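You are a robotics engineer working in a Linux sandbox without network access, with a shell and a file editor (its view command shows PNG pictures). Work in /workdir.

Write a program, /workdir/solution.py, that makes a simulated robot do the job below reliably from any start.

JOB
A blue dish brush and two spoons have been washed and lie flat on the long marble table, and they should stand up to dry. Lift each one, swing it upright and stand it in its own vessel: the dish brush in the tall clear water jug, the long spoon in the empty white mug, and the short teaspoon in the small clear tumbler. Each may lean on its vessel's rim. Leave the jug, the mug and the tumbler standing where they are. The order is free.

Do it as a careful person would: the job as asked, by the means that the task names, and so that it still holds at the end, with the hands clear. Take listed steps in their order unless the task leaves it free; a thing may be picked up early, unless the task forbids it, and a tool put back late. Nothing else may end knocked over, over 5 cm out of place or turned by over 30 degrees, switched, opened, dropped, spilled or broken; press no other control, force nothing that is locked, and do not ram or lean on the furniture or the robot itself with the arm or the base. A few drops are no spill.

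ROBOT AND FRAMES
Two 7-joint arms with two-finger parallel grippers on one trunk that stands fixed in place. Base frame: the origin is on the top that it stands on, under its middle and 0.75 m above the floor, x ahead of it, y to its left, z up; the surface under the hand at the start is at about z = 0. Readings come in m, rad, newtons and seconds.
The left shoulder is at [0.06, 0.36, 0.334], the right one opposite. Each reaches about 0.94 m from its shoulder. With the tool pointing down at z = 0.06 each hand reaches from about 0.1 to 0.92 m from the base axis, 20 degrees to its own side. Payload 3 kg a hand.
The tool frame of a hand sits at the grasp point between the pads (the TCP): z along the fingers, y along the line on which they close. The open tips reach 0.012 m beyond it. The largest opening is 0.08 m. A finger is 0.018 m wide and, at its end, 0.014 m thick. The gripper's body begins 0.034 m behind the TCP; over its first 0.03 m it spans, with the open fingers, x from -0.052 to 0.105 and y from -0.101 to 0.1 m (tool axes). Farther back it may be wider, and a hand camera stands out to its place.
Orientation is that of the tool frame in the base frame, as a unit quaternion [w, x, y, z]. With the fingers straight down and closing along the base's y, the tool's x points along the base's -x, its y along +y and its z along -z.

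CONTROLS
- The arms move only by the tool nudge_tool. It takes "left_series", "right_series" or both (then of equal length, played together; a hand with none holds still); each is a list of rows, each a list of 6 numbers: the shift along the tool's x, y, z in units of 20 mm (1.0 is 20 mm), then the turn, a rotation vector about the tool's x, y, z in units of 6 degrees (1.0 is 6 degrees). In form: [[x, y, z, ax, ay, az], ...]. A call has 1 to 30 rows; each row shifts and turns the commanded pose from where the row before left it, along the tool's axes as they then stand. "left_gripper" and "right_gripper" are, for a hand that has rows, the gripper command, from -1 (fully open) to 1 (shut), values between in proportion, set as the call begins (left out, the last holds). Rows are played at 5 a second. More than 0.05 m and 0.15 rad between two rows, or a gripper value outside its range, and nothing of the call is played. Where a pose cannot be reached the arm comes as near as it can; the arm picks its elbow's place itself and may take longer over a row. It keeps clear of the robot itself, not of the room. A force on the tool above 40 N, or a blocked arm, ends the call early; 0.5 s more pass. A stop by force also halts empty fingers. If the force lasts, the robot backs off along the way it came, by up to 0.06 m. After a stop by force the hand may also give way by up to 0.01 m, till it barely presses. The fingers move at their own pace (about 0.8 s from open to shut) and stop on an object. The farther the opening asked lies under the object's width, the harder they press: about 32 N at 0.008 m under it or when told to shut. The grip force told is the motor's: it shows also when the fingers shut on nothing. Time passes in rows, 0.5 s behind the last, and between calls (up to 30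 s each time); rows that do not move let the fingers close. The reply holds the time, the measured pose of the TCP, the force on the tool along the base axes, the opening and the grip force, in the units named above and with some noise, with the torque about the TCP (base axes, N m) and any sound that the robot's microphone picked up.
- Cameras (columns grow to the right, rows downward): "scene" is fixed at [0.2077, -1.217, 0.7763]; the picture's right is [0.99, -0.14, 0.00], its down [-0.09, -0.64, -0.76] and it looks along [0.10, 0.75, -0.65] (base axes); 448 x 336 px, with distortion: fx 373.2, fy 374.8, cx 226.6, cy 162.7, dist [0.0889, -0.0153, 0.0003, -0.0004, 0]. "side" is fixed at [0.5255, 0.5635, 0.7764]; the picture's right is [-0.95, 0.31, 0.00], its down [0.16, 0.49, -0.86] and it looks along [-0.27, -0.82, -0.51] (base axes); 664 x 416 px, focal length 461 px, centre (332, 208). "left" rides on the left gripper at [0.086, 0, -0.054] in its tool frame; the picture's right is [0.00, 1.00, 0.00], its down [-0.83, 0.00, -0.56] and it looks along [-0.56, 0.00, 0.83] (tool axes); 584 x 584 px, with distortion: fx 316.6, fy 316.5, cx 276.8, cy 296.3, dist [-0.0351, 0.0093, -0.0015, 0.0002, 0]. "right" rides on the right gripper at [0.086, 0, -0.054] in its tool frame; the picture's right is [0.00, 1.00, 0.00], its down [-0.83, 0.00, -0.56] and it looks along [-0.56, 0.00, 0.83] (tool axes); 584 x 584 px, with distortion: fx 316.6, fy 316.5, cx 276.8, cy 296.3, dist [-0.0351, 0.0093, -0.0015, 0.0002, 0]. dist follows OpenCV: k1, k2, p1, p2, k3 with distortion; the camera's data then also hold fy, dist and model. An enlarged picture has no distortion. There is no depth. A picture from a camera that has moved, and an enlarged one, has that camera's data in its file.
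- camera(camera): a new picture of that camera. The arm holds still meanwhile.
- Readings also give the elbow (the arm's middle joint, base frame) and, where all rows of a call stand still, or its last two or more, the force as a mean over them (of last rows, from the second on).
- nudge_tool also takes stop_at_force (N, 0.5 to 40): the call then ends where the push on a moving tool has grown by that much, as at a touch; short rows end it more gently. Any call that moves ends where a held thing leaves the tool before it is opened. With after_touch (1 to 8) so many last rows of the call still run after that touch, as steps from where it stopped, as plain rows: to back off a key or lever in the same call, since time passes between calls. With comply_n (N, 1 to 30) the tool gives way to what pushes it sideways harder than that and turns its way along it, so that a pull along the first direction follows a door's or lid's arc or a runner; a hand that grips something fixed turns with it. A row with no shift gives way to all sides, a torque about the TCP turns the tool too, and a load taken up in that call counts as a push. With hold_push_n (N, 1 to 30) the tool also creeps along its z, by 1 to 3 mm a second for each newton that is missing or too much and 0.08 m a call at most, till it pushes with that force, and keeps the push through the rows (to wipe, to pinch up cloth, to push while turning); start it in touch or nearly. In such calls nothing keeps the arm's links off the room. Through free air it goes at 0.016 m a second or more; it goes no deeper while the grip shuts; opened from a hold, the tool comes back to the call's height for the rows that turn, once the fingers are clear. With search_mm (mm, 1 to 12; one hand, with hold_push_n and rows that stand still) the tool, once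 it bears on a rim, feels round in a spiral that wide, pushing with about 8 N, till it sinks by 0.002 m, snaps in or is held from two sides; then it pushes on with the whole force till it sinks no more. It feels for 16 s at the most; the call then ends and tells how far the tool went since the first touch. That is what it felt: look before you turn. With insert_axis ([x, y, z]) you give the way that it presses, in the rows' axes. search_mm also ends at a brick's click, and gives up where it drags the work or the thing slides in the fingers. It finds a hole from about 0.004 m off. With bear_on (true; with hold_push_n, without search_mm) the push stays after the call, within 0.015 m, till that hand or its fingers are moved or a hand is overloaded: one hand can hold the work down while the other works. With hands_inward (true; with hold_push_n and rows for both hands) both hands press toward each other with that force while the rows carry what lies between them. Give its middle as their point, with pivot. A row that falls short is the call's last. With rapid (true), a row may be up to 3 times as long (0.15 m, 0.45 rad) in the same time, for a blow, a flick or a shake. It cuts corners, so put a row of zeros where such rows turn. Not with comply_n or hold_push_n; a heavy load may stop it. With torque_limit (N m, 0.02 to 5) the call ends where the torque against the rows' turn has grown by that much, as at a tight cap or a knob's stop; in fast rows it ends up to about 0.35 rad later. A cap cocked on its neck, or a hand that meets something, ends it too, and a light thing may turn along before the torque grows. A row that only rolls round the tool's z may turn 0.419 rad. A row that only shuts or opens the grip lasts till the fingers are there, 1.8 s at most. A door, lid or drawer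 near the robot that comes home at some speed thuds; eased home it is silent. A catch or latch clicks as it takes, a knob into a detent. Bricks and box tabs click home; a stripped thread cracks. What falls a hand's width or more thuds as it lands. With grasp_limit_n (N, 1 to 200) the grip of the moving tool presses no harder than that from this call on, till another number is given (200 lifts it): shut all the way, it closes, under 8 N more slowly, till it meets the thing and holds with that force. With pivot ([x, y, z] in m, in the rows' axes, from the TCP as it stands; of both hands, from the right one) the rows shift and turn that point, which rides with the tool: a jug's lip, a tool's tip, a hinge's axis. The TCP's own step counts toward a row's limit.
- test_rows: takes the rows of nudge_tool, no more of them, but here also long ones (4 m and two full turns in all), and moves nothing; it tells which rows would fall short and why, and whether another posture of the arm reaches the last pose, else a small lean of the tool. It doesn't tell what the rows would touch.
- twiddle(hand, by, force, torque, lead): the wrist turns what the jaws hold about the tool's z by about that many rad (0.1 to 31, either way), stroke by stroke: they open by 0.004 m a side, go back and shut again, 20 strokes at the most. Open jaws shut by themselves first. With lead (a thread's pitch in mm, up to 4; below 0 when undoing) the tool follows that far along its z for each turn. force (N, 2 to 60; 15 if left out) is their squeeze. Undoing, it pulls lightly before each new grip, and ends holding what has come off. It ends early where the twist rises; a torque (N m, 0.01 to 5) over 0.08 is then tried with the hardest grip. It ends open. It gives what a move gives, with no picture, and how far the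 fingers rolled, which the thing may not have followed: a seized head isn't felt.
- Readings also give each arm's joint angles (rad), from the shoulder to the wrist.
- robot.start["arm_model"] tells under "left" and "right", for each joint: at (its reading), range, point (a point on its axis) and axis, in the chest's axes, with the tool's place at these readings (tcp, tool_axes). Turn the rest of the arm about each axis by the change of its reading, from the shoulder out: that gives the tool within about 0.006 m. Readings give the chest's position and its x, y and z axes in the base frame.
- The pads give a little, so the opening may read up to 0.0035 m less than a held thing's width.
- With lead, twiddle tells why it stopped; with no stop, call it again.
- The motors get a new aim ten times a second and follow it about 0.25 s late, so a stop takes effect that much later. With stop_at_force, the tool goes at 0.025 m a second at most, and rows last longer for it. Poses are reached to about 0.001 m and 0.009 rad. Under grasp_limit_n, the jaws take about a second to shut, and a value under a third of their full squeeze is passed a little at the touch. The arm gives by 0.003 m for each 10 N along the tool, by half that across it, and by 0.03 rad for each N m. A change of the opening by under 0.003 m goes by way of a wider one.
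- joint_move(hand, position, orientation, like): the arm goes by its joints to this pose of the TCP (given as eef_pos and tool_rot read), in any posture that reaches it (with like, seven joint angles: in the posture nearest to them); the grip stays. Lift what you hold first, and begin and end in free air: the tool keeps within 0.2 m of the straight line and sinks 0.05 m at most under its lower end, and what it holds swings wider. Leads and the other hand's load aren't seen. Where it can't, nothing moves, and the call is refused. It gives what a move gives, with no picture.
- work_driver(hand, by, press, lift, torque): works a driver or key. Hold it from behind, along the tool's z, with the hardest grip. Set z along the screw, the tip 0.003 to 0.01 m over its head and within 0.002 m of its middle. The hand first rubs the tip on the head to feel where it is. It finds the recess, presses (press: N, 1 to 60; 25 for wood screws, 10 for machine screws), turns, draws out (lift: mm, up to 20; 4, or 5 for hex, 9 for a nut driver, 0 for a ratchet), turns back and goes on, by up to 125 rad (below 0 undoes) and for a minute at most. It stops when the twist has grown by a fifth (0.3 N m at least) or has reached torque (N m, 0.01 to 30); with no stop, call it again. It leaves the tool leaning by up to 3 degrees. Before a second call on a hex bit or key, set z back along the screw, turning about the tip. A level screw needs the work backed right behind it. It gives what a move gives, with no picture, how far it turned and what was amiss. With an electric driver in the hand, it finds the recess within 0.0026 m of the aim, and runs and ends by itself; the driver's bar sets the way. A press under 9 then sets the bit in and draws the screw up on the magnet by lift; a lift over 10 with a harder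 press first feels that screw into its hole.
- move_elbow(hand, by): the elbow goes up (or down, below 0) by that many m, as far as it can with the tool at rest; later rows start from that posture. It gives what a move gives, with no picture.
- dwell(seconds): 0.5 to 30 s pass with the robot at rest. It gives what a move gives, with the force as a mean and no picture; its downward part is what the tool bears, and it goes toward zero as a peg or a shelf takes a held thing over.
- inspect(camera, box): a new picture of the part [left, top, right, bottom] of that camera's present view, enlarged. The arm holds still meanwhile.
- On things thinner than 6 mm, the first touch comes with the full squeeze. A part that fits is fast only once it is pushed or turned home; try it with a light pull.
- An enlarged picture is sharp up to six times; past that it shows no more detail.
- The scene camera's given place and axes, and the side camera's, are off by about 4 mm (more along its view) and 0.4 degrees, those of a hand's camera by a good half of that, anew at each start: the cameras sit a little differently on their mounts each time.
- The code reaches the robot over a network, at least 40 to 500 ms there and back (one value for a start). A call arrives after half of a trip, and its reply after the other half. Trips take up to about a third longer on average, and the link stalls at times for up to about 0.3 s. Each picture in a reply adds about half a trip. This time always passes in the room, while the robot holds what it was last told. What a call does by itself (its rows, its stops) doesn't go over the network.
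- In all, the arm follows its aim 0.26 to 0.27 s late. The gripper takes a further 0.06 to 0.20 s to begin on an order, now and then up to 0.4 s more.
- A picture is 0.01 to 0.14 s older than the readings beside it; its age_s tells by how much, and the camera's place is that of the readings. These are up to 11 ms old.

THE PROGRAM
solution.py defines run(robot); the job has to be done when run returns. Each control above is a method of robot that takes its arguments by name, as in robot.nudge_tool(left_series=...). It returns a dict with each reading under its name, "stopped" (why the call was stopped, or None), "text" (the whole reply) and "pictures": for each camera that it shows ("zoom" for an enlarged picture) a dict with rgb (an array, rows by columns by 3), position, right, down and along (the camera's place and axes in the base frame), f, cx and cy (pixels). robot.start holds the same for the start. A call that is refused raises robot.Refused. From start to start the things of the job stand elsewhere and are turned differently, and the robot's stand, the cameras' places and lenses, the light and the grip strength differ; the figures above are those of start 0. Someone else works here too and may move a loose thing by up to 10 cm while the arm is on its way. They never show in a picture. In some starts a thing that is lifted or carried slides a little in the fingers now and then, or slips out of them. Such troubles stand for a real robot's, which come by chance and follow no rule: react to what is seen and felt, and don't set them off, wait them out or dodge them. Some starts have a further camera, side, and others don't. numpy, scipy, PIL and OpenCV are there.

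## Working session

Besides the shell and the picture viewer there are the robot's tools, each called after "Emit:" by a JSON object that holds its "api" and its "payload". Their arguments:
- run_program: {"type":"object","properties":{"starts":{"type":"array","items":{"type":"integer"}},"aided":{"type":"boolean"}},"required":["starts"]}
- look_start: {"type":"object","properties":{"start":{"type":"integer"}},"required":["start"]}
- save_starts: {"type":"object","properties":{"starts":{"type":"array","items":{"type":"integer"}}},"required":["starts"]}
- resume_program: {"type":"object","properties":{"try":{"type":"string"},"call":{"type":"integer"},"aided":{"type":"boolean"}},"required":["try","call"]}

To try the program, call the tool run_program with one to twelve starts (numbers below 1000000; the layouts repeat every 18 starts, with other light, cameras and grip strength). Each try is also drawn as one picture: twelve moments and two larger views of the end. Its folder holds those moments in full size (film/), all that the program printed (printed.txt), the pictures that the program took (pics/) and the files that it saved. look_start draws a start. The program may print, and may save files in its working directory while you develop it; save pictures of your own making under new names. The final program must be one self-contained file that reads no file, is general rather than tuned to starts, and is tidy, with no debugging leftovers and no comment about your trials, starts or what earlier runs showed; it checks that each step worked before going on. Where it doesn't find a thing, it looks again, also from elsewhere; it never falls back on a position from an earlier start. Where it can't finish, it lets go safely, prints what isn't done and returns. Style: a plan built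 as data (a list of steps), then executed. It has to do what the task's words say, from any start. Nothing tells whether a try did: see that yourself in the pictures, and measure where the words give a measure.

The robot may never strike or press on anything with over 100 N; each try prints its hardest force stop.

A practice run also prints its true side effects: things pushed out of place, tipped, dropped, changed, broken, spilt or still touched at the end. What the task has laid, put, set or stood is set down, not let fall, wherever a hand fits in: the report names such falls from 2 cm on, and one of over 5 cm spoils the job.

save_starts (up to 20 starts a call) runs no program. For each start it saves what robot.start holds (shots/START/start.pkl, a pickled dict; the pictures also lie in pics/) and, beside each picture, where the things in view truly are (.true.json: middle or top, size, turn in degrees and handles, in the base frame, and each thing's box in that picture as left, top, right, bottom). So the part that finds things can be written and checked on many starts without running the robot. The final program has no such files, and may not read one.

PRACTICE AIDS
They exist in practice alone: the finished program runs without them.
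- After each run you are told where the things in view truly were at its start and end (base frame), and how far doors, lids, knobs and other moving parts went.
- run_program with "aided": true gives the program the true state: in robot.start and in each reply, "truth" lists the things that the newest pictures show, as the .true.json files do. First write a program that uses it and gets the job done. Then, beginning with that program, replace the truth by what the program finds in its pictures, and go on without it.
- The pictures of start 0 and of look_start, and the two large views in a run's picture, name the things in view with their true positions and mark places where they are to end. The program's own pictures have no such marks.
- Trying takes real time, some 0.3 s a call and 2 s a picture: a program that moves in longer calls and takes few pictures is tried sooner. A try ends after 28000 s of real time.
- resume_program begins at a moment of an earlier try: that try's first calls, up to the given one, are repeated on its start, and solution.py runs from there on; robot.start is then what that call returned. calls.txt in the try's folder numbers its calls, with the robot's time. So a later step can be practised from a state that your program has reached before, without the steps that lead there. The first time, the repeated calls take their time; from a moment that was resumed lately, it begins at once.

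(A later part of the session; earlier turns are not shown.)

```bash
cd /workdir; cat src/eyes.py src/sight.py src/shapes.py src/room.py src/things.py src/main.py src/dev.py src/exp14.py
```

```text
# ---------------------------------------------------------------- finding the things
# quality: how well the edges that are in view agree, one in a clear picture; view: how much was in view, one for a whole and near sight.
Match = namedtuple('Match', 'quality view spot')
CELL = 0.003


def flat_edges(name, sights, cells):
    """The pictures laid on one level: the way that edges run there, the way in which it gets lighter or less blue, and what is in view."""
    total, weights = np.zeros((*cells.shape[:2], 5), np.float32), np.full((*cells.shape[:2], 1), 0.02, np.float32)
    for sight in sights:
        far = np.linalg.norm(cells - sight.eye, axis=-1)
        weight = sight.sample(sight.shown, cells) * (0.3 * (sight.eye[2] - cells[..., 2]) / np.maximum(far, 0.3) / far) ** 2
        if weight.any():
            blur = 0.35 * CELL * sight.focal[0] / np.average(far, weights=weight)
            layers = edge_layers(sight.sample(sight.colours(blur), cells), 1)
            shade = -layers[..., 1] if name == 'dish brush' else layers[..., 0]
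            slope = np.dstack([cv2.Sobel(shade, -1, k, 1 - k, scale=1 / 8) for k in (1, 0)])
            slope /= np.sqrt(dot(slope, slope) + (0.1 if name in UTENSILS else 0.03) ** 2)[..., None]
            total += weight[..., None] * np.dstack([layers[..., 2:], slope, np.ones_like(shade)])
            weights += weight[..., None]
    return total / weights


def likely_spots(name, sights, low, high, free, count):
    """The spots within these bounds where the pictures, laid flat, are most like a thing's outline from above."""
    starts, ends, kinds = (part.reshape(-1, part.shape[-1]) for part in edges_of(name, 10 * UP[None]))
    reach, levels = int(np.linalg.norm(starts[:, :2], axis=1).max() / CELL) + 2, np.round(starts[:, 2] / 0.08)
    cells = grid_of(low - reach * CELL, high + reach * CELL, CELL)
    yaws = np.radians(np.arange(0, 360, {'mug': 360, 'tumbler': 360, 'water jug': 20}.get(name, 6)))
    sums = np.zeros((len(yaws), 2, *np.subtract(cells.shape[:2], 2 * reach)), np.float32)
    for which in levels == np.unique(levels)[:, None]:
        layers = flat_edges(name, sights, cells + starts[which, 2].mean() * UP) * free(cells)[..., None]
        for k, rot in enumerate(turned(UP, yaws)):
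            (x, y, _), (column, row, _) = unit((ends - starts) @ rot.T).T, np.round((starts + ends) / 2 @ rot.T / CELL + reach).astype(int).T
            mixes = np.c_[y * y - x * x, -2 * x * y, y, -x] * np.repeat(np.c_[kinds[:, 0], kinds[:, [1, 2, 4]].sum(1)], 2, 1)
            outline = np.zeros((2 * reach + 1, 2 * reach + 1, 5), np.float32)
            np.add.at(outline, (row[which], column[which]), np.c_[mixes, np.ones(len(x))][which])
            sums[k] += [cv2.matchTemplate(layers[..., part], outline[..., part], cv2.TM_CCORR) for part in (slice(4), 4)]
    scores, cells = sums[:, 0] / (sums[:, 1] + 0.2 * len(starts)), cells[reach:-reach, reach:-reach]
    best, yaws, spots = scores.max(0), yaws[scores.argmax(0)], []
    while len(spots) < count and best.max() > 0.05:
        at = np.unravel_index(best.argmax(), best.shape)
        spots.append(Spot(cells[at], yaws[at]))
        best[(np.linalg.norm(cells - cells[at], axis=-1) < 0.02) & (np.cos(yaws - yaws[at]) > 0.9)] = 0
    return spots


def match(name, sights, spot, rng, rounds):
    """Fits a thing to each picture near this spot, as each camera is a little off, and takes the mean."""
    def rate(sight, values):
        return agreement(sight, name, *compose((turned(UP, values[:, 3]), values[:, :3]), resting(name, spot.lie)))

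    def merit(values):
        score, share = rate(sight, values)
        return score - 0.25 * share - 0.004 * (((values - start) / spread) ** 2).sum(1)

    start, spread = np.r_[spot.centre, spot.yaw], np.array([0.003, 0.003, 0.0015, {'water jug': 0.15}.get(name, 0.035)])
    fits = [(0, 0.1, start)]
    for sight in sights:
        if rate(sight, start[None])[1][0] > 0.05:
            values = climb(merit, start, spread, rng, rounds, 12 + 12 * rounds)[0]
            near = 0.35 / max(np.linalg.norm(sight.eye - spot.centre), 0.25)
            fits.append((*(near * part[0] for part in rate(sight, values[None])), values))
    scores, views, values = zip(*fits)
    x, y, _, yaw = np.average(values, 0, np.maximum(scores, 1e-3) ** 2)
    return Match(sum(scores) / sum(views) / CLEAR[name], sum(views), Spot(np.array([x, y, 0]), yaw, spot.lie))


def same_spot(name, first, second, tolerance):
    return np.linalg.norm(first.centre - second.centre) < tolerance and (name in VESSELS or np.cos(first.yaw - second.yaw) > 0.985)


def find(name, sights, low, high, free, rng, last=None):
    """The best match of a thing within these bounds, on the part of the table that is free for it; in doubt, where it last was."""
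    def promise(found):
        stays = last is not None and same_spot(name, found.spot, last, 0.008) and found.spot.lie == last.lie
        return (found.quality - 0.55 - 0.08 * bool(found.spot.lie) + 0.18 * stays) * found.view

    spots = likely_spots(name, sights, low, high, free, 20 if (high - low).max() > 0.15 else 5)
    spots = [spot for spot in spots if free(points_of(name, spot)).mean() > 0.7]
    rough = [found.spot for found in sorted((match(name, sights, spot, rng, 1) for spot in spots), key=promise)[-4:]]
    fine = [match(name, sights, spot, rng, 5) for spot in rough + [last] * bool(last)]
    if fine and name in UTENSILS:
        spot = max(fine, key=promise).spot
        fine += [match(name, sights, spot._replace(lie=lie), rng, 5) for lie in UTENSILS[name].lies]
    return max(fine, key=promise, default=Match(0, 0, last))


def surface_points(first, second):
    """The places of the upright edges that two pictures from side by side both show, and the area that each stands for."""
    focal, base = 300, second.eye - first.eye
    down = unit(np.cross(first.axes[:, 2], base))
    rays = grid_of((-1.2, -0.9), (0.9, 0.8), 1 / focal, 1) @ np.c_[unit(base), down, np.cross(unit(base), down)].T
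    views = [sight.sample(sight.colours() - sight.colours().mean(), sight.eye + rays) for sight in (first, second)]
    shift = cv2.StereoSGBM_create(0, 96, 7, 300, 2000, 1, 31, 20, 60, 1).compute(*np.clip(90 * np.array(views) + 150, 0, 255).astype(np.uint8)) / 16
    across, along = (np.abs(cv2.Sobel(views[0], -1, k, 1 - k, scale=1 / 8)).max(-1) for k in (1, 0))
    good = (shift > 4) & (across > np.maximum(0.02, 0.6 * along)) & (first.sample(first.shown, first.eye + rays) > 0)
    pixel = np.linalg.norm(base) / shift[good]
    return first.eye + rays[good] * focal * pixel[:, None], pixel ** 2


def standing(name, pair, spot, bounds):
    """The area of what these pictures show over the rim of a utensil's vessel, which stands at this spot within these walls."""
    vessel, (points, areas) = VESSELS[HOMES[name]], surface_points(*pair)
    rim = edges_at(pair[0], HOMES[name], *(part[None] for part in lying(spot)))[0][0, :32]
    off_rim = np.min([rod_distance(pair[0].project(points), *pair[0].project(ends)) for ends in zip(rim, np.roll(rim, 1, 0))], 0) > 9
    out, high = np.linalg.norm((points - spot.centre)[:, :2], axis=1) - vessel.inner, points[:, 2] - vessel.top
    over = (high > 0.006) & (out < 0.012 + 0.8 * high) & (points[:, 2] < vessel.floor + length_of(name) + 0.005)
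    return areas[over & off_rim & (np.minimum(points - bounds[0], bounds[1] - points)[:, :2].min(1) > 0.025)].sum()


def seat_seen(name, sights, width, old, rng):
    """How a utensil sits in the hand that took these pictures, with this opening, and how well they agree with that."""
    def seat_at(values):
        back, pitch, roll, skew, x, y = values.T
        return Seat(back, pitch, roll, skew, old.pivot + np.stack([x * np.cos(pitch), y, -x * np.sin(pitch)], -1))

    def poses_at(values, sight):
        rot, pos = seated(name, seat_at(values))
        return sight.hand[0] @ rot, sight.hand[1] + pos @ sight.hand[0].T

    def rate(values):
        return np.mean([agreement(sight, name, *poses_at(values, sight), sight.frame) for sight in sights], 0)

    def merit(values):
        score, share = rate(values)
        return score - 0.45 * CLEAR[name] * share - 0.004 * (((values - start) / spread) ** 2).sum(1) - (np.abs(values[:, 1] - old.pitch) > 1.4)

    def outline(values, sight):
        return sight.across(*(part[0] for part in edges_at(sight, name, *poses_at(values[None], sight))[:2]))

    def misses(values):
        middle, normal = outline(values, sights[0])
        return np.r_[np.ravel(dot(middle - edges, normal) * lookup(sights[0].frame, edges)), (values - start) / spread]

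    spread, fits = np.array([0.006, 0.4, 0.04 if name == 'dish brush' else 0.2, 0.025, 0.002, 0.002]), []
    points, wide, thick = section(name, old.back + np.array([-0.008, 0.008]))
    for turn in range(4):
        roll = (round(old.roll / (np.pi / 2)) + turn) % 4 * np.pi / 2
        start = np.array([old.back, old.pitch - 0.1, roll, np.sin(roll) * np.diff(points[:, 2])[0] / 0.016, 0, 0])
        misfit = abs(np.log((2 * np.hypot(wide * np.cos(roll), thick * np.sin(roll)).mean() + 0.001) / (width + 0.002)))
        if misfit < 0.6:
            values, best = climb(merit, start, spread, rng, 12, 480)
            fits.append((best - 0.1 * misfit - 0.02 * bool(turn), values, start))
    if not fits:
        return old, 0
    _, values, start = max(fits, key=lambda fit: fit[0])
    for _ in range(3):
        edges = np.array([sight.nearest_edges(*outline(values, sight)) for sight in sights])
        values = least_squares(misses, values, x_scale=spread, loss='soft_l1', f_scale=0.7).x
    score, share = rate(values[None])
    return seat_at(values * [1, 1, 1, 1, 0, 0]), score[0] / (share[0] + 0.05) / CLEAR[name]
# ---------------------------------------------------------------- pictures of the table
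def pedestal(y):
    """Clouds of points whose outlines cover an arm's fixed foot."""
    plate = np.array([(x, side * half, z) for x, half in ((-0.155, 0.02), (-0.139, 0.067), (0.003, 0.095), (0.022, 0.075)) for side in (-1, 1) for z in (0, 0.008)])
    hump = np.array([(-0.132, side * 0.042, z) for side in (-1, 1) for z in (0.0, 0.07)])
    column = ring(0.06, 12)
    return [cloud + [0.06, y, 0] for cloud in (plate, np.vstack([hump, ring(0.075, 16), column + 0.14 * UP]), np.vstack([column, column + 0.26 * UP]))]


FIXTURES = pedestal(-0.36) + pedestal(0.36) + [np.vstack([ring(0.046, 14), ring(0.046, 14) + 0.04 * UP]),
                                               np.vstack([ring(0.022, 8), ring(0.022, 8) + 0.09 * UP]),
                                               np.array([(x, y, z) for x in (-0.128, 0.08) for y in (-0.034, 0.034) for z in (0.07, 0.105)])]
BASES = np.array([(x, y, z, r) for y in (-0.36, 0.36) for x, z, r in ((0.06, 0.05, 0.07), (0.06, 0.14, 0.062), (-0.02, 0.05, 0.07))]
                 + [(*p, r) for a, b, r in MAST for p in np.linspace(a, b, int(np.linalg.norm(np.subtract(a, b)) / r / 1.2) + 1)])


def edge_layers(colours, blur):
    """Lightness, blueness, and the way that sharp edges run (as cosine and sine of twice their normal's angle, fading where they are faint)."""
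    x, y = (cv2.Sobel(colours, -1, k, 1 - k, scale=1 / 8) for k in (1, 0))
    cos, sin, strength = (cv2.GaussianBlur(part.mean(-1), (0, 0), blur) for part in (x * x - y * y, 2 * x * y, x * x + y * y))
    soft = cv2.GaussianBlur(colours, (0, 0), 0.85 * blur - 0.5)
    return np.dstack([soft.mean(-1), soft[..., 2] - soft[..., 0], cos / (strength + 0.02 ** 2), sin / (strength + 0.02 ** 2)])


def lookup(layer, pixels):
    """The values of a picture's layer at these places; zero outside."""
    flat = np.pad(pixels.reshape(-1, 2).astype(np.float32), ((0, -(pixels.size // 2) % 1024), (0, 0))).reshape(-1, 1024, 2)
    values = cv2.remap(layer, flat, None, cv2.INTER_LINEAR)
    return values.reshape(-1, *layer.shape[2:])[:pixels.size // 2].reshape(pixels.shape[:-1] + layer.shape[2:])


class Sight(View):
    """A picture, in shades that do not depend on the light, with the parts that the robot hides."""

    def __init__(self, picture, camera, state):
        super().__init__(picture)
        self.hand = compose((self.axes, self.eye), inverse((CAMERA_AXES, CAMERA_PLACE)))
        self.frame = np.zeros(self.rgb.shape[:2], np.uint8)
        self.frame[4:int(len(self.rgb) * (0.905 if camera in OTHER else 0.99)), 4:-4] = 1
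        self.shown, self.layers = self.frame * (1 - self.robot_outline(camera, state)), {}

    def colours(self, blur=0.0):
        return np.log(cv2.GaussianBlur(self.rgb.astype(np.float32), (0, 0), np.hypot(blur, 0.7)) + 6)

    def tint(self):
        """Red against green and green against blue, nought on the marble."""
        colours = self.colours(1.0)
        light, tint = colours.mean(-1), colours[..., :2] - colours[..., 1:]
        usable = tint[(light > np.median(light)) & (self.rgb.max(-1) < 250)]
        return tint - np.median(usable[usable.sum(1) < np.percentile(usable.sum(1), 45)], 0)

    def robot_outline(self, camera, state):
        mask = np.zeros(self.rgb.shape[:2], np.uint8)
        clouds = list(FIXTURES)
        balls = [np.c_[np.linspace(*MAST[0][:2], 60), np.full(60, 0.021)]]
        for arm in OTHER:
            q, width = state[arm + '_joint angles'], state[arm + '_grip_width']
            parts = BALLS[BALLS[:, 0] < 6] if arm == camera else np.vstack([BALLS, finger_balls(width)])
            balls.append(np.c_[ball_places(arm, q, parts)[0], parts[:, 4] + 0.006])
            if arm == camera:
                rot, pos = self.hand
                for levels in (((0.013, 0, 0.016), (-0.013, 0, 0.018)), ((-0.012, 0.006, 0.018), (-0.036, 0.012, 0.032))):
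                    clouds += [pos + np.array([(x, side * (width / 2 + y), z) for z, *ys in levels for y in ys for x in (-0.011, 0.011)]) @ rot.T
                               for side in (-1, 1)]
        balls, (rows, columns) = np.vstack(balls), mask.shape
        rays = unit(self.rays(grid_of((1.5, 1.5), (columns, rows), 4)[..., :2]))
        far = np.linalg.norm(balls[:, :3] - self.eye, axis=1)
        off = np.arccos(np.clip(rays @ unit(balls[:, :3] - self.eye).T, -1, 1)) - np.arcsin(np.minimum(balls[:, 3] / far, 1))
        mask[cv2.resize(off.min(1).reshape(len(range(2, rows + 1, 4)), -1), (columns, rows)) < 0] = 1
        for cloud in clouds:
            ahead = cloud[(cloud - self.eye) @ self.axes[:, 2] > 0.01]
            if len(ahead) > 2:
                cv2.fillConvexPoly(mask, cv2.convexHull(self.project(ahead).round().astype(np.int32)), 1)
        return mask

    def hide(self, outline):
        corners = [self.project(outline).round().astype(np.int32)]
        cv2.polylines(cv2.fillPoly(self.shown, corners, 0), corners, True, 0, 12)

    def sample(self, layer, points):
        return lookup(layer, self.project(points))

    def across(self, starts, ends):
        """Where pieces of edge appear, and their normals: outward, if the inside is on their left."""
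< truncated lines 239-326 >
...t * spout) * heading(angle) + height * UP for radius, height, _, out in RINGS[name]])
        return rings[:, :-1].reshape(1, -1, 3), rings[:, 1:].reshape(1, -1, 3), np.repeat([ring[2] for ring in RINGS[name]], 32, 0)
    spine = UTENSILS[name].spine
    x, wide, middle, thick, waist = np.insert(spine, range(1, len(spine)), (spine[1:] + spine[:-1]) / 2, 0).T
    line = np.c_[x, 0 * x, waist]
    right = unit(np.cross(np.gradient(line, axis=0), eyes[:, None] - line))
    sides = []
    for out in (right, -right):
        radii = np.stack(np.broadcast_arrays(0, wide, np.abs(middle + np.sign(out[..., 2]) * thick - waist)), -1)
        sides.append(line + radii * unit(radii * out))
    corners = np.concatenate([sides[0], sides[1][:, ::-1]], 1)
    return corners, np.roll(corners, -1, 1), np.tile(BLUE if name == 'dish brush' else STEEL, (corners.shape[1], 1))


def edges_at(sight, name, rot, pos):
    """The edges of a thing in each of these poses, in the base frame."""
    starts, ends, kinds = edges_of(name, ((sight.eye - pos)[:, None] @ rot)[:, 0])
    return *(points @ np.swapaxes(rot, 1, 2) + pos[:, None] for points in (starts, ends)), kinds


def agreement(sight, name, rot, pos, mask=None):
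    """For each of these poses of a thing: how much the picture speaks for it, and the share of its edges that are in view."""
    starts, ends, kinds = edges_at(sight, name, rot, pos)
    middle, cues = sight.cues(starts, ends)
    scores, shown = dot(cues, kinds), lookup(sight.shown if mask is None else mask, middle)
    if name in UTENSILS:
        opposite = np.roll(np.arange(len(kinds))[::-1], -1)
        scores, shown = scores - 0.8 * np.maximum(scores - scores[:, opposite], 0), shown * shown[:, opposite]
    return (scores * shown).mean(1), shown.mean(1)


def climb(merit, start, spread, rng, rounds, count):
    """The values round these with the highest merit, and that merit."""
    cloud = start + spread * np.vstack([0 * start, rng.normal(size=(3 * count, len(start)))])
    for shrink in 0.3 * 0.75 ** np.arange(rounds):
        merits = merit(cloud)
        order = np.argsort(-merits)[:count // 6]
        elite = cloud[order]
        parents = np.tile(elite, (5, 1))
        steps = rng.uniform(-0.5, 0.5, (len(parents), 1)) * (rng.permutation(parents) - parents) + shrink * spread * rng.normal(size=parents.shape)
        cloud = np.vstack([elite, parents + steps])
    return elite[0], merits[order[0]]
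# ---------------------------------------------------------------- the table
class Table:
    """The table stands in a corner: one wall along its far side, the other beyond its left end."""
    HALF = np.array([0.38, 0.7])
    OPEN = 0.28  # from here on, the corner is crowded with other things

    def __init__(self, centre):
        self.centre = np.array([centre[0], centre[1], 0.0])
        self.facing = 1.0 if centre[0] > 0 else -1.0
        corners = self.place(np.array([[-1.2, -1.2], self.HALF + [0.028, 0.15]]))
        self.bounds = corners.min(0), corners.max(0) + 0.95 * UP

    def place(self, local):
        """From the table's own axes, x toward the wall and y toward the corner, to the base frame."""
        return self.centre + self.facing * np.pad(np.asarray(local, float), [(0, 0)] * (np.ndim(local) - 1) + [(0, 1)])

    def local(self, points):
        return self.facing * (np.asarray(points) - self.centre)[..., :2]

    def inset(self, points):
        return (self.HALF - np.abs(self.local(points))).min(-1)

    def cells(self, size):
        x, y = (np.arange(size / 2 - half, half, size) for half in self.HALF)
        return self.place(np.stack(np.meshgrid(x, y), -1).reshape(-1, 2))


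# ---------------------------------------------------------------- the things of the job
# A utensil's frame: x toward its bowl or head, z up as it lies, the origin on the table under its middle.
# spine: place along x, half width, height of the middle, half thickness, height where it is widest.
# grips: distances from the handle's end, best first; lies: the turns about its length at which it can come to rest.
Utensil = namedtuple('Utensil', 'spine grips opening lies')
SPOON_SPINE = np.array([
    (-94.5, 3.5, 2, 1, 2), (-90, 5.6, 2, 1, 2), (-70, 5.5, 2, 1, 2), (-50, 5.2, 4.3, 1, 4.3), (-30, 4.6, 7.9, 1, 7.9), (0, 3.3, 13.3, 1, 13.3),
    (25, 2.8, 16.8, 1, 16.8), (32, 4, 16, 1.5, 16), (37, 10.5, 12.3, 4, 15), (46, 17.2, 8.8, 6, 14), (62, 20.4, 7, 7, 13), (78, 16.7, 8.5, 5.7, 14),
    (89, 10.8, 12, 3, 14), (94.5, 5.4, 14.5, 1, 14.5)]) / 1000
BRUSH_SPINE = np.array([
    (-126, 3, 7, 3, 7), (-123, 8.3, 7, 5, 7), (-115, 12, 7, 7, 7), (-80, 12.5, 9, 8, 9), (-45, 12.2, 14, 8, 14), (-22, 10.8, 19, 8, 19),
    (0, 9, 24, 7, 24), (25, 7.8, 29, 6, 29), (50, 8, 33, 6, 33), (76, 10.3, 33, 6, 33), (83, 15, 20, 19, 29), (99, 21.5, 20, 19, 29),
    (114, 17, 20, 19, 29), (122, 7, 16, 13, 29)]) / 1000
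UTENSILS = {'dish brush': Utensil(BRUSH_SPINE, (0.029, 0.021), 0.046, (0, 1.75, -1.75, 2.45, -2.45, np.pi)),
            'spoon': Utensil(SPOON_SPINE, (0.06, 0.046, 0.032), 0.036, (0, np.pi)),
            'teaspoon': Utensil(SPOON_SPINE * 0.74, (0.037, 0.028, 0.018), 0.032, (0, np.pi))}
# Heights of the rim and the floor, radii of the opening and the body, the handle's reach from the axis.
Vessel = namedtuple('Vessel', 'top floor inner outer handle')
VESSELS = {'water jug': Vessel(0.21, 0.008, 0.047, 0.061, 0.115), 'tumbler': Vessel(0.092, 0.014, 0.036, 0.04, 0.0),
           'mug': Vessel(0.095, 0.01, 0.036, 0.04, 0.078)}
HOMES = {'teaspoon': 'tumbler', 'spoon': 'mug', 'dish brush': 'water jug'}
Spot = namedtuple('Spot', 'centre yaw lie', defaults=[0])


def length_of(name):
    return np.ptp(UTENSILS[name].spine[:, 0])


def section(name, back):
    """A utensil's middle line, half width and half thickness at this distance from its handle's end."""
    spine = UTENSILS[name].spine
    along = spine[0, 0] + np.asarray(back)
    wide, high, thick = (np.interp(along, spine[:, 0], spine[:, k]) for k in (1, 2, 3))
    return np.stack([along, 0 * along, high], -1), wide, thick


def sections(name, count):
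    return section(name, np.linspace(0, length_of(name), count))


def skin_of(name):
    points, wide, thick = sections(name, 60)
    return np.concatenate([points + np.c_[0 * wide, a * wide, b * thick] for a, b, _ in ring(1, 8)])


@cache
def resting(name, lie):
    """The pose of a thing that has come to rest in this lie, along the x axis."""
    if not lie:
        return np.eye(3), np.zeros(3)
    skin = skin_of(name) @ turned([1, 0, 0], lie).T
    slope, offset = np.polyfit(skin[:, 0], skin[:, 1], 1)
    rots = turned([0, 1, 0], np.linspace(-0.2, 0.2, 81)) @ turned(UP, -slope)
    heights = rots[:, 2] @ skin.T
    best = np.argmin(rots[:, 2] @ (skin.mean(0) + [0.16 * length_of(name), 0, 0]) - heights.min(1))
    return rots[best] @ turned([1, 0, 0], lie), np.array([0, -offset, -heights[best].min()])


def solids_of(name, spot):
    if name in VESSELS:
        vessel = VESSELS[name]
        wall = block(spot.centre, vessel.top, vessel.outer, hole=vessel.inner)
        if name != 'water jug':
            return [wall, block(spot.centre, 0.9 * vessel.top, max(vessel.handle, vessel.outer))]
        reach = (vessel.handle - 0.02) / 2
        return [wall, block(spot.centre, 0.85 * vessel.top, vessel.outer),
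                block(spot.centre + reach * heading(spot.yaw), 0.9 * vessel.top, 0.022, (reach, 0), spot.yaw)]
    spine = UTENSILS[name].spine
    return [block(spot.centre, (spine[:, 2] + spine[:, 3]).max(), spine[:, 1].max(), (0.8 * spine[-1, 0], 0), spot.yaw)]


def points_of(name, spot):
    """Points round a vessel's rim or along a lying utensil."""
    points = ring(VESSELS[name].inner, 12) + VESSELS[name].top * UP if name in VESSELS else sections(name, 12)[0]
    return spot.centre + points @ turned(UP, spot.yaw).T


def stood_solid(name, centre):
    """What a utensil can take up in its vessel, whichever way it leans."""
    vessel = VESSELS[HOMES[name]]
    slant = np.hypot(vessel.top - vessel.floor, 1.5 * vessel.inner)
    return block(centre, vessel.floor + length_of(name), vessel.inner * (1.5 * length_of(name) / slant - 0.5))


# ---------------------------------------------------------------- the plan
FETCH, STAND = (Job.make_room, Job.lift), (Job.bring, Job.lower, Job.release)
PLAN = [(name, vessel, FETCH + STAND) for name, vessel in HOMES.items()]


def attempt(step, *arguments, times=1):
    """Tries a step up to so many times; tells what went wrong the last time, or None once it works."""
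    for left in reversed(range(times)):
        try:
            return step(*arguments)
        except Setback as setback:
            note('SETBACK', setback)
            if not left:
                return setback


def work_through(job):
    """Carries out the plan. A task that is set back starts anew, or waits for the others; tells the last trouble of each."""
    tries, waiting, troubles = dict.fromkeys(HOMES, 12), set(), {}
    while pending := [task for task in PLAN if task[0] not in job.done and tries[task[0]] > 0]:
        if all(task[0] in waiting for task in pending):
            tries.update({name: tries[name] - 2 for name in waiting})
            waiting.clear()
        name, vessel, steps = next(task for task in pending if task[0] not in waiting)
        LOG['task'] = name  # dev
        if time.time() - LOG['t0'] > 2700: break  # dev
        tries[name] -= 1
        setbacks = (attempt(step, job, name, vessel) for step in steps if not (job.held and step in FETCH))
        troubles[name] = next(filter(None, setbacks), None)
        if troubles[name]:
            attempt(job.recover, name if tries[name] % 2 and tries[name] > 0 else None, times=3)
        if name in job.done:
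            waiting.clear()
        elif not job.held and (isinstance(troubles[name], NoRoom) or tries[name] % 4 == 0):
            waiting.add(name)
        if job.held and tries[name] <= 0:
            attempt(job.abandon)
    return troubles


def run(robot):
    robot = spy(robot)  # dev
    job = Job(robot)
    unseen = attempt(job.survey, times=3)
    troubles = dict.fromkeys(HOMES, unseen) if unseen else work_through(job)
    attempt(job.finish, times=2)
    for name, vessel, _ in PLAN:
        print(f'The {name} stands in the {vessel}.' if name in job.done else f'Not done: the {name} is not in the {vessel}, as {troubles.get(name)}.')
import time, json, pickle, resource
np.set_printoptions(precision=3, suppress=True, linewidth=200)
LOG = {'t0': time.time(), 'n': 0, 'truth': {}}
def note(*a):
    a = [tuple(round(float(v), 3) for v in x) if type(x).__name__ == 'Grasp' else round(float(x), 3) if isinstance(x, float) else x for x in a]
    print('[%d/%d %ds %dM]' % (LOG['n'], LOG.get('pic', 0), time.time() - LOG['t0'], resource.getrusage(0).ru_maxrss / 1024), *a, flush=True, file=None if LOG.get('loud') else open('notes.txt', 'a'))
def remember(reply):
    for t in reply.get('truth', []):
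        if t['name'] == 'mug' and 'mug' in LOG['truth'] and np.linalg.norm(np.subtract(t['centre'], LOG['truth']['mug']['centre'])) > 0.17: continue
        if t['name'] in UTENSILS or t['name'] in VESSELS: LOG['truth'][t['name']] = t
def error(name, spot):
    t = LOG['truth'].get(name)
    if spot is None: return None
    if not t: return 'at %.3f %.3f %.0f lie %.1f' % (*spot.centre[:2], np.degrees(spot.yaw), spot.lie)
    a = np.radians(t['yaw']); e = (spot.centre - np.array(t['centre']) + heading(a) * {'water jug': 0.025, 'mug': 0.017}.get(name, 0)) @ turned(UP, a) * 1000
    return 'e %.0f %.0f' % (e[0], e[1]) + ('' if name in ('mug', 'tumbler') else ' %.0f' % ((np.degrees(spot.yaw - a) + 180) % 360 - 180)) + (' lie %.0f/%.0f' % (np.degrees(spot.lie), t['tilt']) if spot.lie or t['tilt'] > 30 else '')
def seat_error(name, seat, pose):
    t = LOG['truth'].get(name)
    if not t: return ''
    R, p = compose(pose, seated(name, seat)); cz = {'spoon': 0.009, 'teaspoon': 0.007, 'dish brush': 0.02}[name]
    return 'e %.0f %.0f %.0f' % tuple((p + R @ [0, 0, cz] - t['centre']) @ R * 1000)
def keep(camera, picture, state):
    import inspect
    A = LOG.setdefault('all', [])
    A.append(dict(n=LOG['n'], camera=camera, why=[f.function for f in inspect.stack()[3:9]], task=LOG.get('task'), picture={k: v for k, v in picture.items() if k != 'rgb'}, state={k: v for k, v in state.items() if k not in ('pictures', 'truth', 'text', 'arm_model')}, truth=dict(LOG['truth'])))
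    cv2.imwrite('s%03d.png' % (len(A) - 1), np.asarray(picture['rgb'])[..., ::-1]); pickle.dump(A, open('sights.pkl', 'wb'))
class spy:
    def __init__(s, robot):
        s.r, s.start, s.Refused, s.f = robot, robot.start, robot.Refused, open('log.jsonl', 'w'); remember(s.start); s.last = s.start
        for c, p in s.start['pictures'].items(): keep(c, p, s.start)
    def __getattr__(s, k):
        def call(**kw):
            try: r = getattr(s.r, k)(**kw)
            except s.Refused as e:
                note('REFUSED', k, e); s.f.write(json.dumps({'n': LOG['n'], 'call': k, 'kw': kw, 'refused': str(e)}) + '\n'); raise
            LOG['n'] += 1; remember(r)
            if k == 'camera': keep(kw['camera'], r['pictures'][kw['camera']], s.last); LOG['pic'] = len(LOG['all']) - 1
            elif 'left_eef_pos' in r: s.last = r
            s.f.write(json.dumps({'n': LOG['n'], 'call': k, 'kw': kw, 'reply': {a: b for a, b in r.items() if a not in ('pictures',) and (a != 'text' or k == 'test_rows')}}, default=str) + '\n'); s.f.flush()
            if k == 'test_rows' and 'fall short' in r['text']: note('TEST', r['text'][:200])
            if r.get('stopped') and 'as much as was asked' not in r['stopped']: note('STOP', k, r['stopped'][:200])
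            return r
        return call

_locate, _recheck, _take = Job.locate, Job.recheck, Job.take
def true_spot():
    t = LOG['truth']['teaspoon']; return Spot(np.array(t['centre']) * [1, 1, 0], np.radians(t['yaw']))
def locate(self, name, sights, rounds, near=None):
    ok = _locate(self, name, sights, min(rounds, 2) if name == 'teaspoon' else rounds, near)
    if name != 'teaspoon': return ok
    for reach in (0.52, 0.38, 0.38) if not near is not None else ():
        self.look_at(points_of(name, true_spot()), reach)
    note('LOCATE', ok, 'truth', true_spot())
    self.scene.spots[name] = true_spot(); self.doubted.discard(name); return True
def recheck(self, name, sight, tol):
    if name != 'teaspoon': return _recheck(self, name, sight, tol)
    old = self.scene.spots[name]
    try: _recheck(self, name, sight, tol)
    except Setback as e: note('RECHECK failed')
    self.scene.spots[name] = old; self.doubted.discard(name)
    return np.eye(3), np.zeros(3)
class Enough(Exception): pass
def take(self, name, *a):
    if name == 'teaspoon': raise Enough
    return _take(self, name, *a)
Job.locate, Job.recheck, Job.take = locate, recheck, take
def run(robot):
    job = Job(spy(robot)); job.survey()
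    try: work_through(job)
    except Enough: note('ENOUGH', true_spot())
```

```bash
cd /workdir; sed -n 222,335p src/job.py
```

```text
        return self.scene.space(self.arm, [self.held], load=load_of(self.held, self.seat) if self.held else None)

    def use(self, arm):
        """Makes this the working arm, with the other one folded away."""
        self.scene.arm = OTHER[arm]
        if np.abs(self.rig.q(self.arm) - self.scene.parks[self.arm]).max() > 0.2:
            self.travel(self.scene.parks[self.arm])
        self.scene.arm = arm

    def travel(self, q):
        self.rig.travel(self.space(), q, self.check)

    def move(self, poses, step=0.02, **options):
        self.check(self.rig.slide(self.arm, poses, step, **options))

    def lose(self, name):
        """The held utensil is taken to be under the hand, and in its vessel if that is near, till it is seen."""
        scene, home = self.scene, self.scene.spots[HOMES[name]].centre
        scene.held, scene.spots[name] = None, Spot(self.rig.pose(self.arm)[1] * [1, 1, 0], scene.spots[name].yaw)
        if np.linalg.norm(scene.spots[name].centre - home) < 0.12:
            scene.stood.add(name)
        self.doubted.add(name)

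    def check(self, stopped=None):
        """What was held has to be in the hand still, and a move has to have come to its end."""
        if self.held and (self.rig.width(self.arm) < EMPTY or 'left the tool' in (self.rig.state['stopped'] or '')):
            name = self.held
            self.lose(name)
            raise Setback(f'the {name} slipped out of the fingers')
        if stopped:
            raise Setback(f'the {self.arm} hand did not get through: {stopped}')

    def feel_down(self, pose, early, late):
        """Lowers the tool to this pose and on till it touches; tells how far above the pose that was, or None."""
        before = np.inf
        for high, step in ((early, 0.005), (-late, 0.0015)):
            while self.rig.slide(self.arm, [shifted(pose, high * UP)], step, stop_at_force=3):
                self.check()
                height = self.rig.pose(self.arm)[1][2] - pose[1][2]
                if abs(height) < 0.0015 or height > before - 0.0015:
                    return height
                before = height
        return None

    def back_off(self):
        """Takes the hand back along its way in, from where it now is; straight up if there is none."""
        poses, self.retreat = self.retreat, []
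        height = self.rig.aim[self.arm][1][2]
        poses = [shifted(self.rig.aim[self.arm], HOVER * UP)] if poses is None else [pose for pose in poses if pose[1][2] > height]
        if poses:
            self.move(poses, 0.015)

    def let_go(self, opening):
        self.scene.held = None
        self.rig.grip(self.arm, opening)
        self.back_off()

    # ------------------------------------------------------------ looking
    def look(self, at_load=False, earlier=()):
        """A picture from the working hand. A vessel that it should show, and does not, is doubted from now on."""
        sight = Sight(self.rig.picture(self.arm), self.arm, self.rig.state)
        if at_load:
            self.measure_seat([*earlier, sight])
        if self.held:
            rot, pos = compose(sight.hand, seated(self.held, self.seat))
            sight.hide(edges_at(sight, self.held, rot[None], pos[None])[0][0])
        for name in sorted(VESSELS.keys() - self.doubted):
            found = match(name, [sight], self.scene.spots[name], self.rig.rng, 4)
            if found.view > 0.9 and found.quality < 0.25:
                note('doubt', name, found.quality, found.view)
                self.doubted.add(name)
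        return sight

    def go_and_look(self, cells, need, reach=0.8):
        """Takes the hand camera to where it sees most of the cells that need a look; to another such place if it cannot get there."""
        for left in (2, 1, 0):
            held = self.held
            try:
                self.travel(self.scene.lookout(self.space(), cells, need, reach))
                return self.look()
            except Setback:
                if held != self.held or not left:
                    raise

    def look_at(self, points, reach):
        return self.go_and_look(points, np.ones(len(points)), 0.65 if self.held else reach)

    def look_further(self, sights, height, near=None):
        """A picture of what these have not shown of the table at this height; first of the open part, or of that near a place."""
        cells = self.scene.table.cells(0.045)
        need = np.interp(self.scene.table.local(cells)[:, 1], [0.1, 0.35], [1, 0.1])
        if near is not None:
            need *= 0.02 + np.exp(-np.linalg.norm(cells - near, axis=1) ** 2 / 0.03)
        cells = cells + height * UP
        for sight in sights:
            need *= 1 - 0.7 * sight.sample(sight.shown, cells) * well_seen(cells - sight.eye, 0.8)
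        return self.go_and_look(cells, need)

    def survey(self):
        """Finds the table, what stands in the way, and the things of the job."""
        scene, sights = self.scene, []
        fixed = [Sight(picture, camera, self.rig.start) for camera, picture in self.rig.start['pictures'].items()]
        scene.table = find_table(fixed)
        scene.choose_parks()
        self.use(scene.arms[0])
        for _ in range(7):
            sights.append(self.look_further(sights, 0))
        scene.table = find_table(fixed + sights)
        scene.clutter = [*find_boxes(fixed + sights, scene.table), block(scene.table.place([0.16, Table.OPEN + 0.22]), 0.27, 0, (0.22, 0.22))]
        note('table', scene.table.centre, [np.r_[scene.table.local(b[:3]), b[4:7]] for b in scene.clutter[:-1]])
        for name in [*VESSELS, *UTENSILS]:
            self.locate(name, sights, 4)

    def locate(self, name, sights, rounds, near=None):
```

```bash
cd /workdir; sed -n 82,154p src/sight.py; sed -n 1,20p src/shapes.py; cat src/cam.py
```

```text
    def across(self, starts, ends):
        """Where pieces of edge appear, and their normals: outward, if the inside is on their left."""
        first, second = self.project(starts), self.project(ends)
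        return (first + second) / 2, unit(second - first)[..., ::-1] * [-1, 1]

    def cues(self, starts, ends):
        """For pieces of edge: where they appear, and how the picture there agrees with each cue. From close by, sharpness tells more than shade."""
        middle, normal = self.across(starts, ends)
        blur = 3 - np.digitize(np.median(np.linalg.norm(starts[::8] - self.eye, axis=-1)), [0.125, 0.2])
        if blur not in self.layers:
            self.layers[blur] = (4096 * edge_layers(self.colours(), blur)).astype(np.int16)
        inner, on, outer = (lookup(self.layers[blur], middle + side * 2 * blur * normal) / 4096 for side in (-1, 0, 1))
        aligned = on[..., 2] * (2 * normal[..., 0] ** 2 - 1) + on[..., 3] * 2 * normal.prod(-1)
        step, line = outer[..., 0] - inner[..., 0], np.minimum(inner[..., 0], outer[..., 0]) - on[..., 0]
        faint, dark, line, blue = np.tanh([step / 0.1, step / 0.4, line / 0.15, (inner[..., 1] - outer[..., 1]) / 0.25])
        return middle, np.stack([aligned, faint, dark + 0.35 * (blur - 1) * (aligned - dark), line, blue], -1)

    def nearest_edges(self, middle, normal):
        """The sharpest change of colour close to each of these places, to a fraction of a pixel."""
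        steps = np.arange(-4, 4.1, 0.25)
        profiles = lookup(np.exp(self.colours()), middle[:, None] + steps[:, None] * normal[:, None])
        change = np.linalg.norm(profiles[:, 4:] - profiles[:, :-4], axis=-1) * np.exp(-(steps[2:-2] / 4) ** 2)
        peak = np.maximum(change - 0.7 * change.max(1, keepdims=True), 0) + 1e-6
        return middle + (peak @ steps[2:-2] / peak.sum(1))[:, None] * normal


def well_seen(ray, reach):
    """How well something on the table shows at the end of this ray: best from near and from above."""
    far = np.linalg.norm(ray, axis=-1)
    return np.clip(2.7 * (1 - far / reach), 0, 1) * np.clip(4 * (-ray[..., 2] / far - 0.6), 0, 1)


def grid_of(low, high, step, height=0.0):
    x, y = np.meshgrid(np.arange(low[0], high[0], step), np.arange(low[1], high[1], step))
    return np.stack([x, y, np.full_like(x, height)], -1)


def find_table(sights):
    """Lays the table's outline where the pictures show most marble inside it and least round it."""
    step = 0.01
    cells = grid_of((-0.9, -1.5), (0.9, 1.5), step)
    votes, weights = 0, 0.3
    for sight in sights:
        marble = np.clip((0.28 - np.linalg.norm(sight.tint(), axis=-1)) / 0.08, -1, 1)
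        weight = sight.sample(sight.shown, cells) * (sight.eye[2] / np.linalg.norm(cells - sight.eye, axis=-1)) ** 2
        votes, weights = votes + weight * sight.sample(marble, cells), weights + weight
    evidence = (votes / weights).astype(np.float32)
    size = np.round(2 * Table.HALF / step).astype(int)
    inside, around = (cv2.boxFilter(evidence, -1, tuple(size + rim), normalize=False, borderType=cv2.BORDER_CONSTANT) for rim in (1, 17))
    score = 2 * inside - around
    score[(np.abs(cells[..., :2]) > Table.HALF - [0.05, 0.4]).any(-1)] = -np.inf
    return Table(cells.reshape(-1, 3)[score.argmax()])


def find_boxes(sights, table):
    """Solids for the boxes: where every picture shows the orange of their lids at a lid's height."""
    step, top = 0.005, 0.09
    cells = grid_of(table.centre[:2] - Table.HALF, table.centre[:2] + Table.HALF, step, top)
    votes, weights = 0, 0.2
    for sight in sights:
        orange = (sight.tint() > [0.12, 0.3]).all(-1).astype(np.float32)
        weight = sight.sample(sight.shown, cells) * ((sight.eye[2] - top) / np.linalg.norm(cells - sight.eye, axis=-1)) ** 3
        votes, weights = votes + weight * sight.sample(orange, cells), weights + weight
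    lids = cv2.morphologyEx((votes > 0.62 * weights).astype(np.uint8), cv2.MORPH_OPEN, np.ones((4, 4)))
    solids = []
    for outline in cv2.findContours(lids, cv2.RETR_EXTERNAL, cv2.CHAIN_APPROX_SIMPLE)[0]:
        centre, size, angle = cv2.minAreaRect(outline)
        if min(size) * step > 0.11:
            solids.append(block(cells[0, 0, :2] + step * np.array(centre), top + 0.004, 0, step * (np.array(size) + 1) / 2, np.radians(angle)))
    return solids




# ---------------------------------------------------------------- how the things look
# Kinds of edge, as mixtures of the cues: runs this way, faintly darker inside, much darker inside, dark line, bluer inside.
STEEL, BLUE, GLASS, SHADED, GLAZE = np.array([(0.55, 0, 0.45, 0, 0), (0.45, 0, 0.1, 0, 0.45), (0.45, 0, 0, 0.55, 0), (0.55, 0.45, 0, 0, 0), (0.8, -0.2, 0, 0, 0)])
# Rings that show on a vessel: radius, height, kind, and how far a spout stands out opposite the handle.
RINGS = {'water jug': ((0.049, 0.209, GLASS, 0.013), (0.0475, 0.0, SHADED, 0)), 'tumbler': ((0.039, 0.091, GLASS, 0), (0.0262, 0.003, GLASS, 0)),
         'mug': ((0.0345, 0.093, SHADED, 0), (0.04, 0.093, GLAZE, 0))}
# How well a thing agrees with its edges in a clear picture.
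CLEAR = {'water jug': 0.7, 'tumbler': 0.72, 'mug': 0.75, 'dish brush': 0.8, 'spoon': 0.66, 'teaspoon': 0.66}


def edges_of(name, eyes):
    """The starts, ends and kinds of the pieces of a thing's edges, as seen from each of these points of its own frame."""
    if name in VESSELS:
        angle = np.linspace(0, 2 * np.pi, 33)
        spout = np.exp(-((angle[:, None] - np.pi) / 0.34) ** 2)
        rings = np.array([(radius + out * spout) * heading(angle) + height * UP for radius, height, _, out in RINGS[name]])
        return rings[:, :-1].reshape(1, -1, 3), rings[:, 1:].reshape(1, -1, 3), np.repeat([ring[2] for ring in RINGS[name]], 32, 0)
    spine = UTENSILS[name].spine


# ---------------------------------------------------------------- cameras
class View:
    """One picture with the place and lens of its camera."""

    def __init__(self, picture):
        self.rgb = np.asarray(picture['rgb'])
        self.eye = np.array(picture['position'], float)
        self.axes = Rotation.from_matrix(np.array([picture[k] for k in ('right', 'down', 'along')], float).T).as_matrix()
        self.focal = np.array([picture['f'], picture.get('fy', picture['f'])], float)
        self.centre = np.array([picture['cx'], picture['cy']], float)
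        self.dist = np.array(picture.get('dist', np.zeros(5)), float)

    def project(self, points):
        local = (np.asarray(points) - self.eye) @ self.axes
        depth = np.maximum(local[..., 2], 1e-3)
        x, y = local[..., 0] / depth, local[..., 1] / depth
        k1, k2, p1, p2, k3 = self.dist
        r2 = np.minimum(x * x + y * y, 2.5)
        radial = 1 + r2 * (k1 + r2 * (k2 + r2 * k3))
        bent = np.stack([x * radial + 2 * p1 * x * y + p2 * (r2 + 2 * x * x),
                         y * radial + 2 * p2 * x * y + p1 * (r2 + 2 * y * y)], -1)
        return np.where(local[..., 2:] > 1e-3, np.clip(bent * self.focal + self.centre, -3e4, 3e4), -1e4)

    def rays(self, pixels):
        matrix = np.array([[self.focal[0], 0, self.centre[0]], [0, self.focal[1], self.centre[1]], [0, 0, 1]])
        flat = cv2.undistortPoints(np.reshape(pixels, (-1, 1, 2)).astype(float), matrix, self.dist).reshape(-1, 2)
        return np.c_[flat, np.ones(len(flat))] @ self.axes.T

    def on_level(self, pixels, height):
        rays = self.rays(pixels)
        return self.eye + rays * ((height - self.eye[2]) / rays[:, 2:])
```

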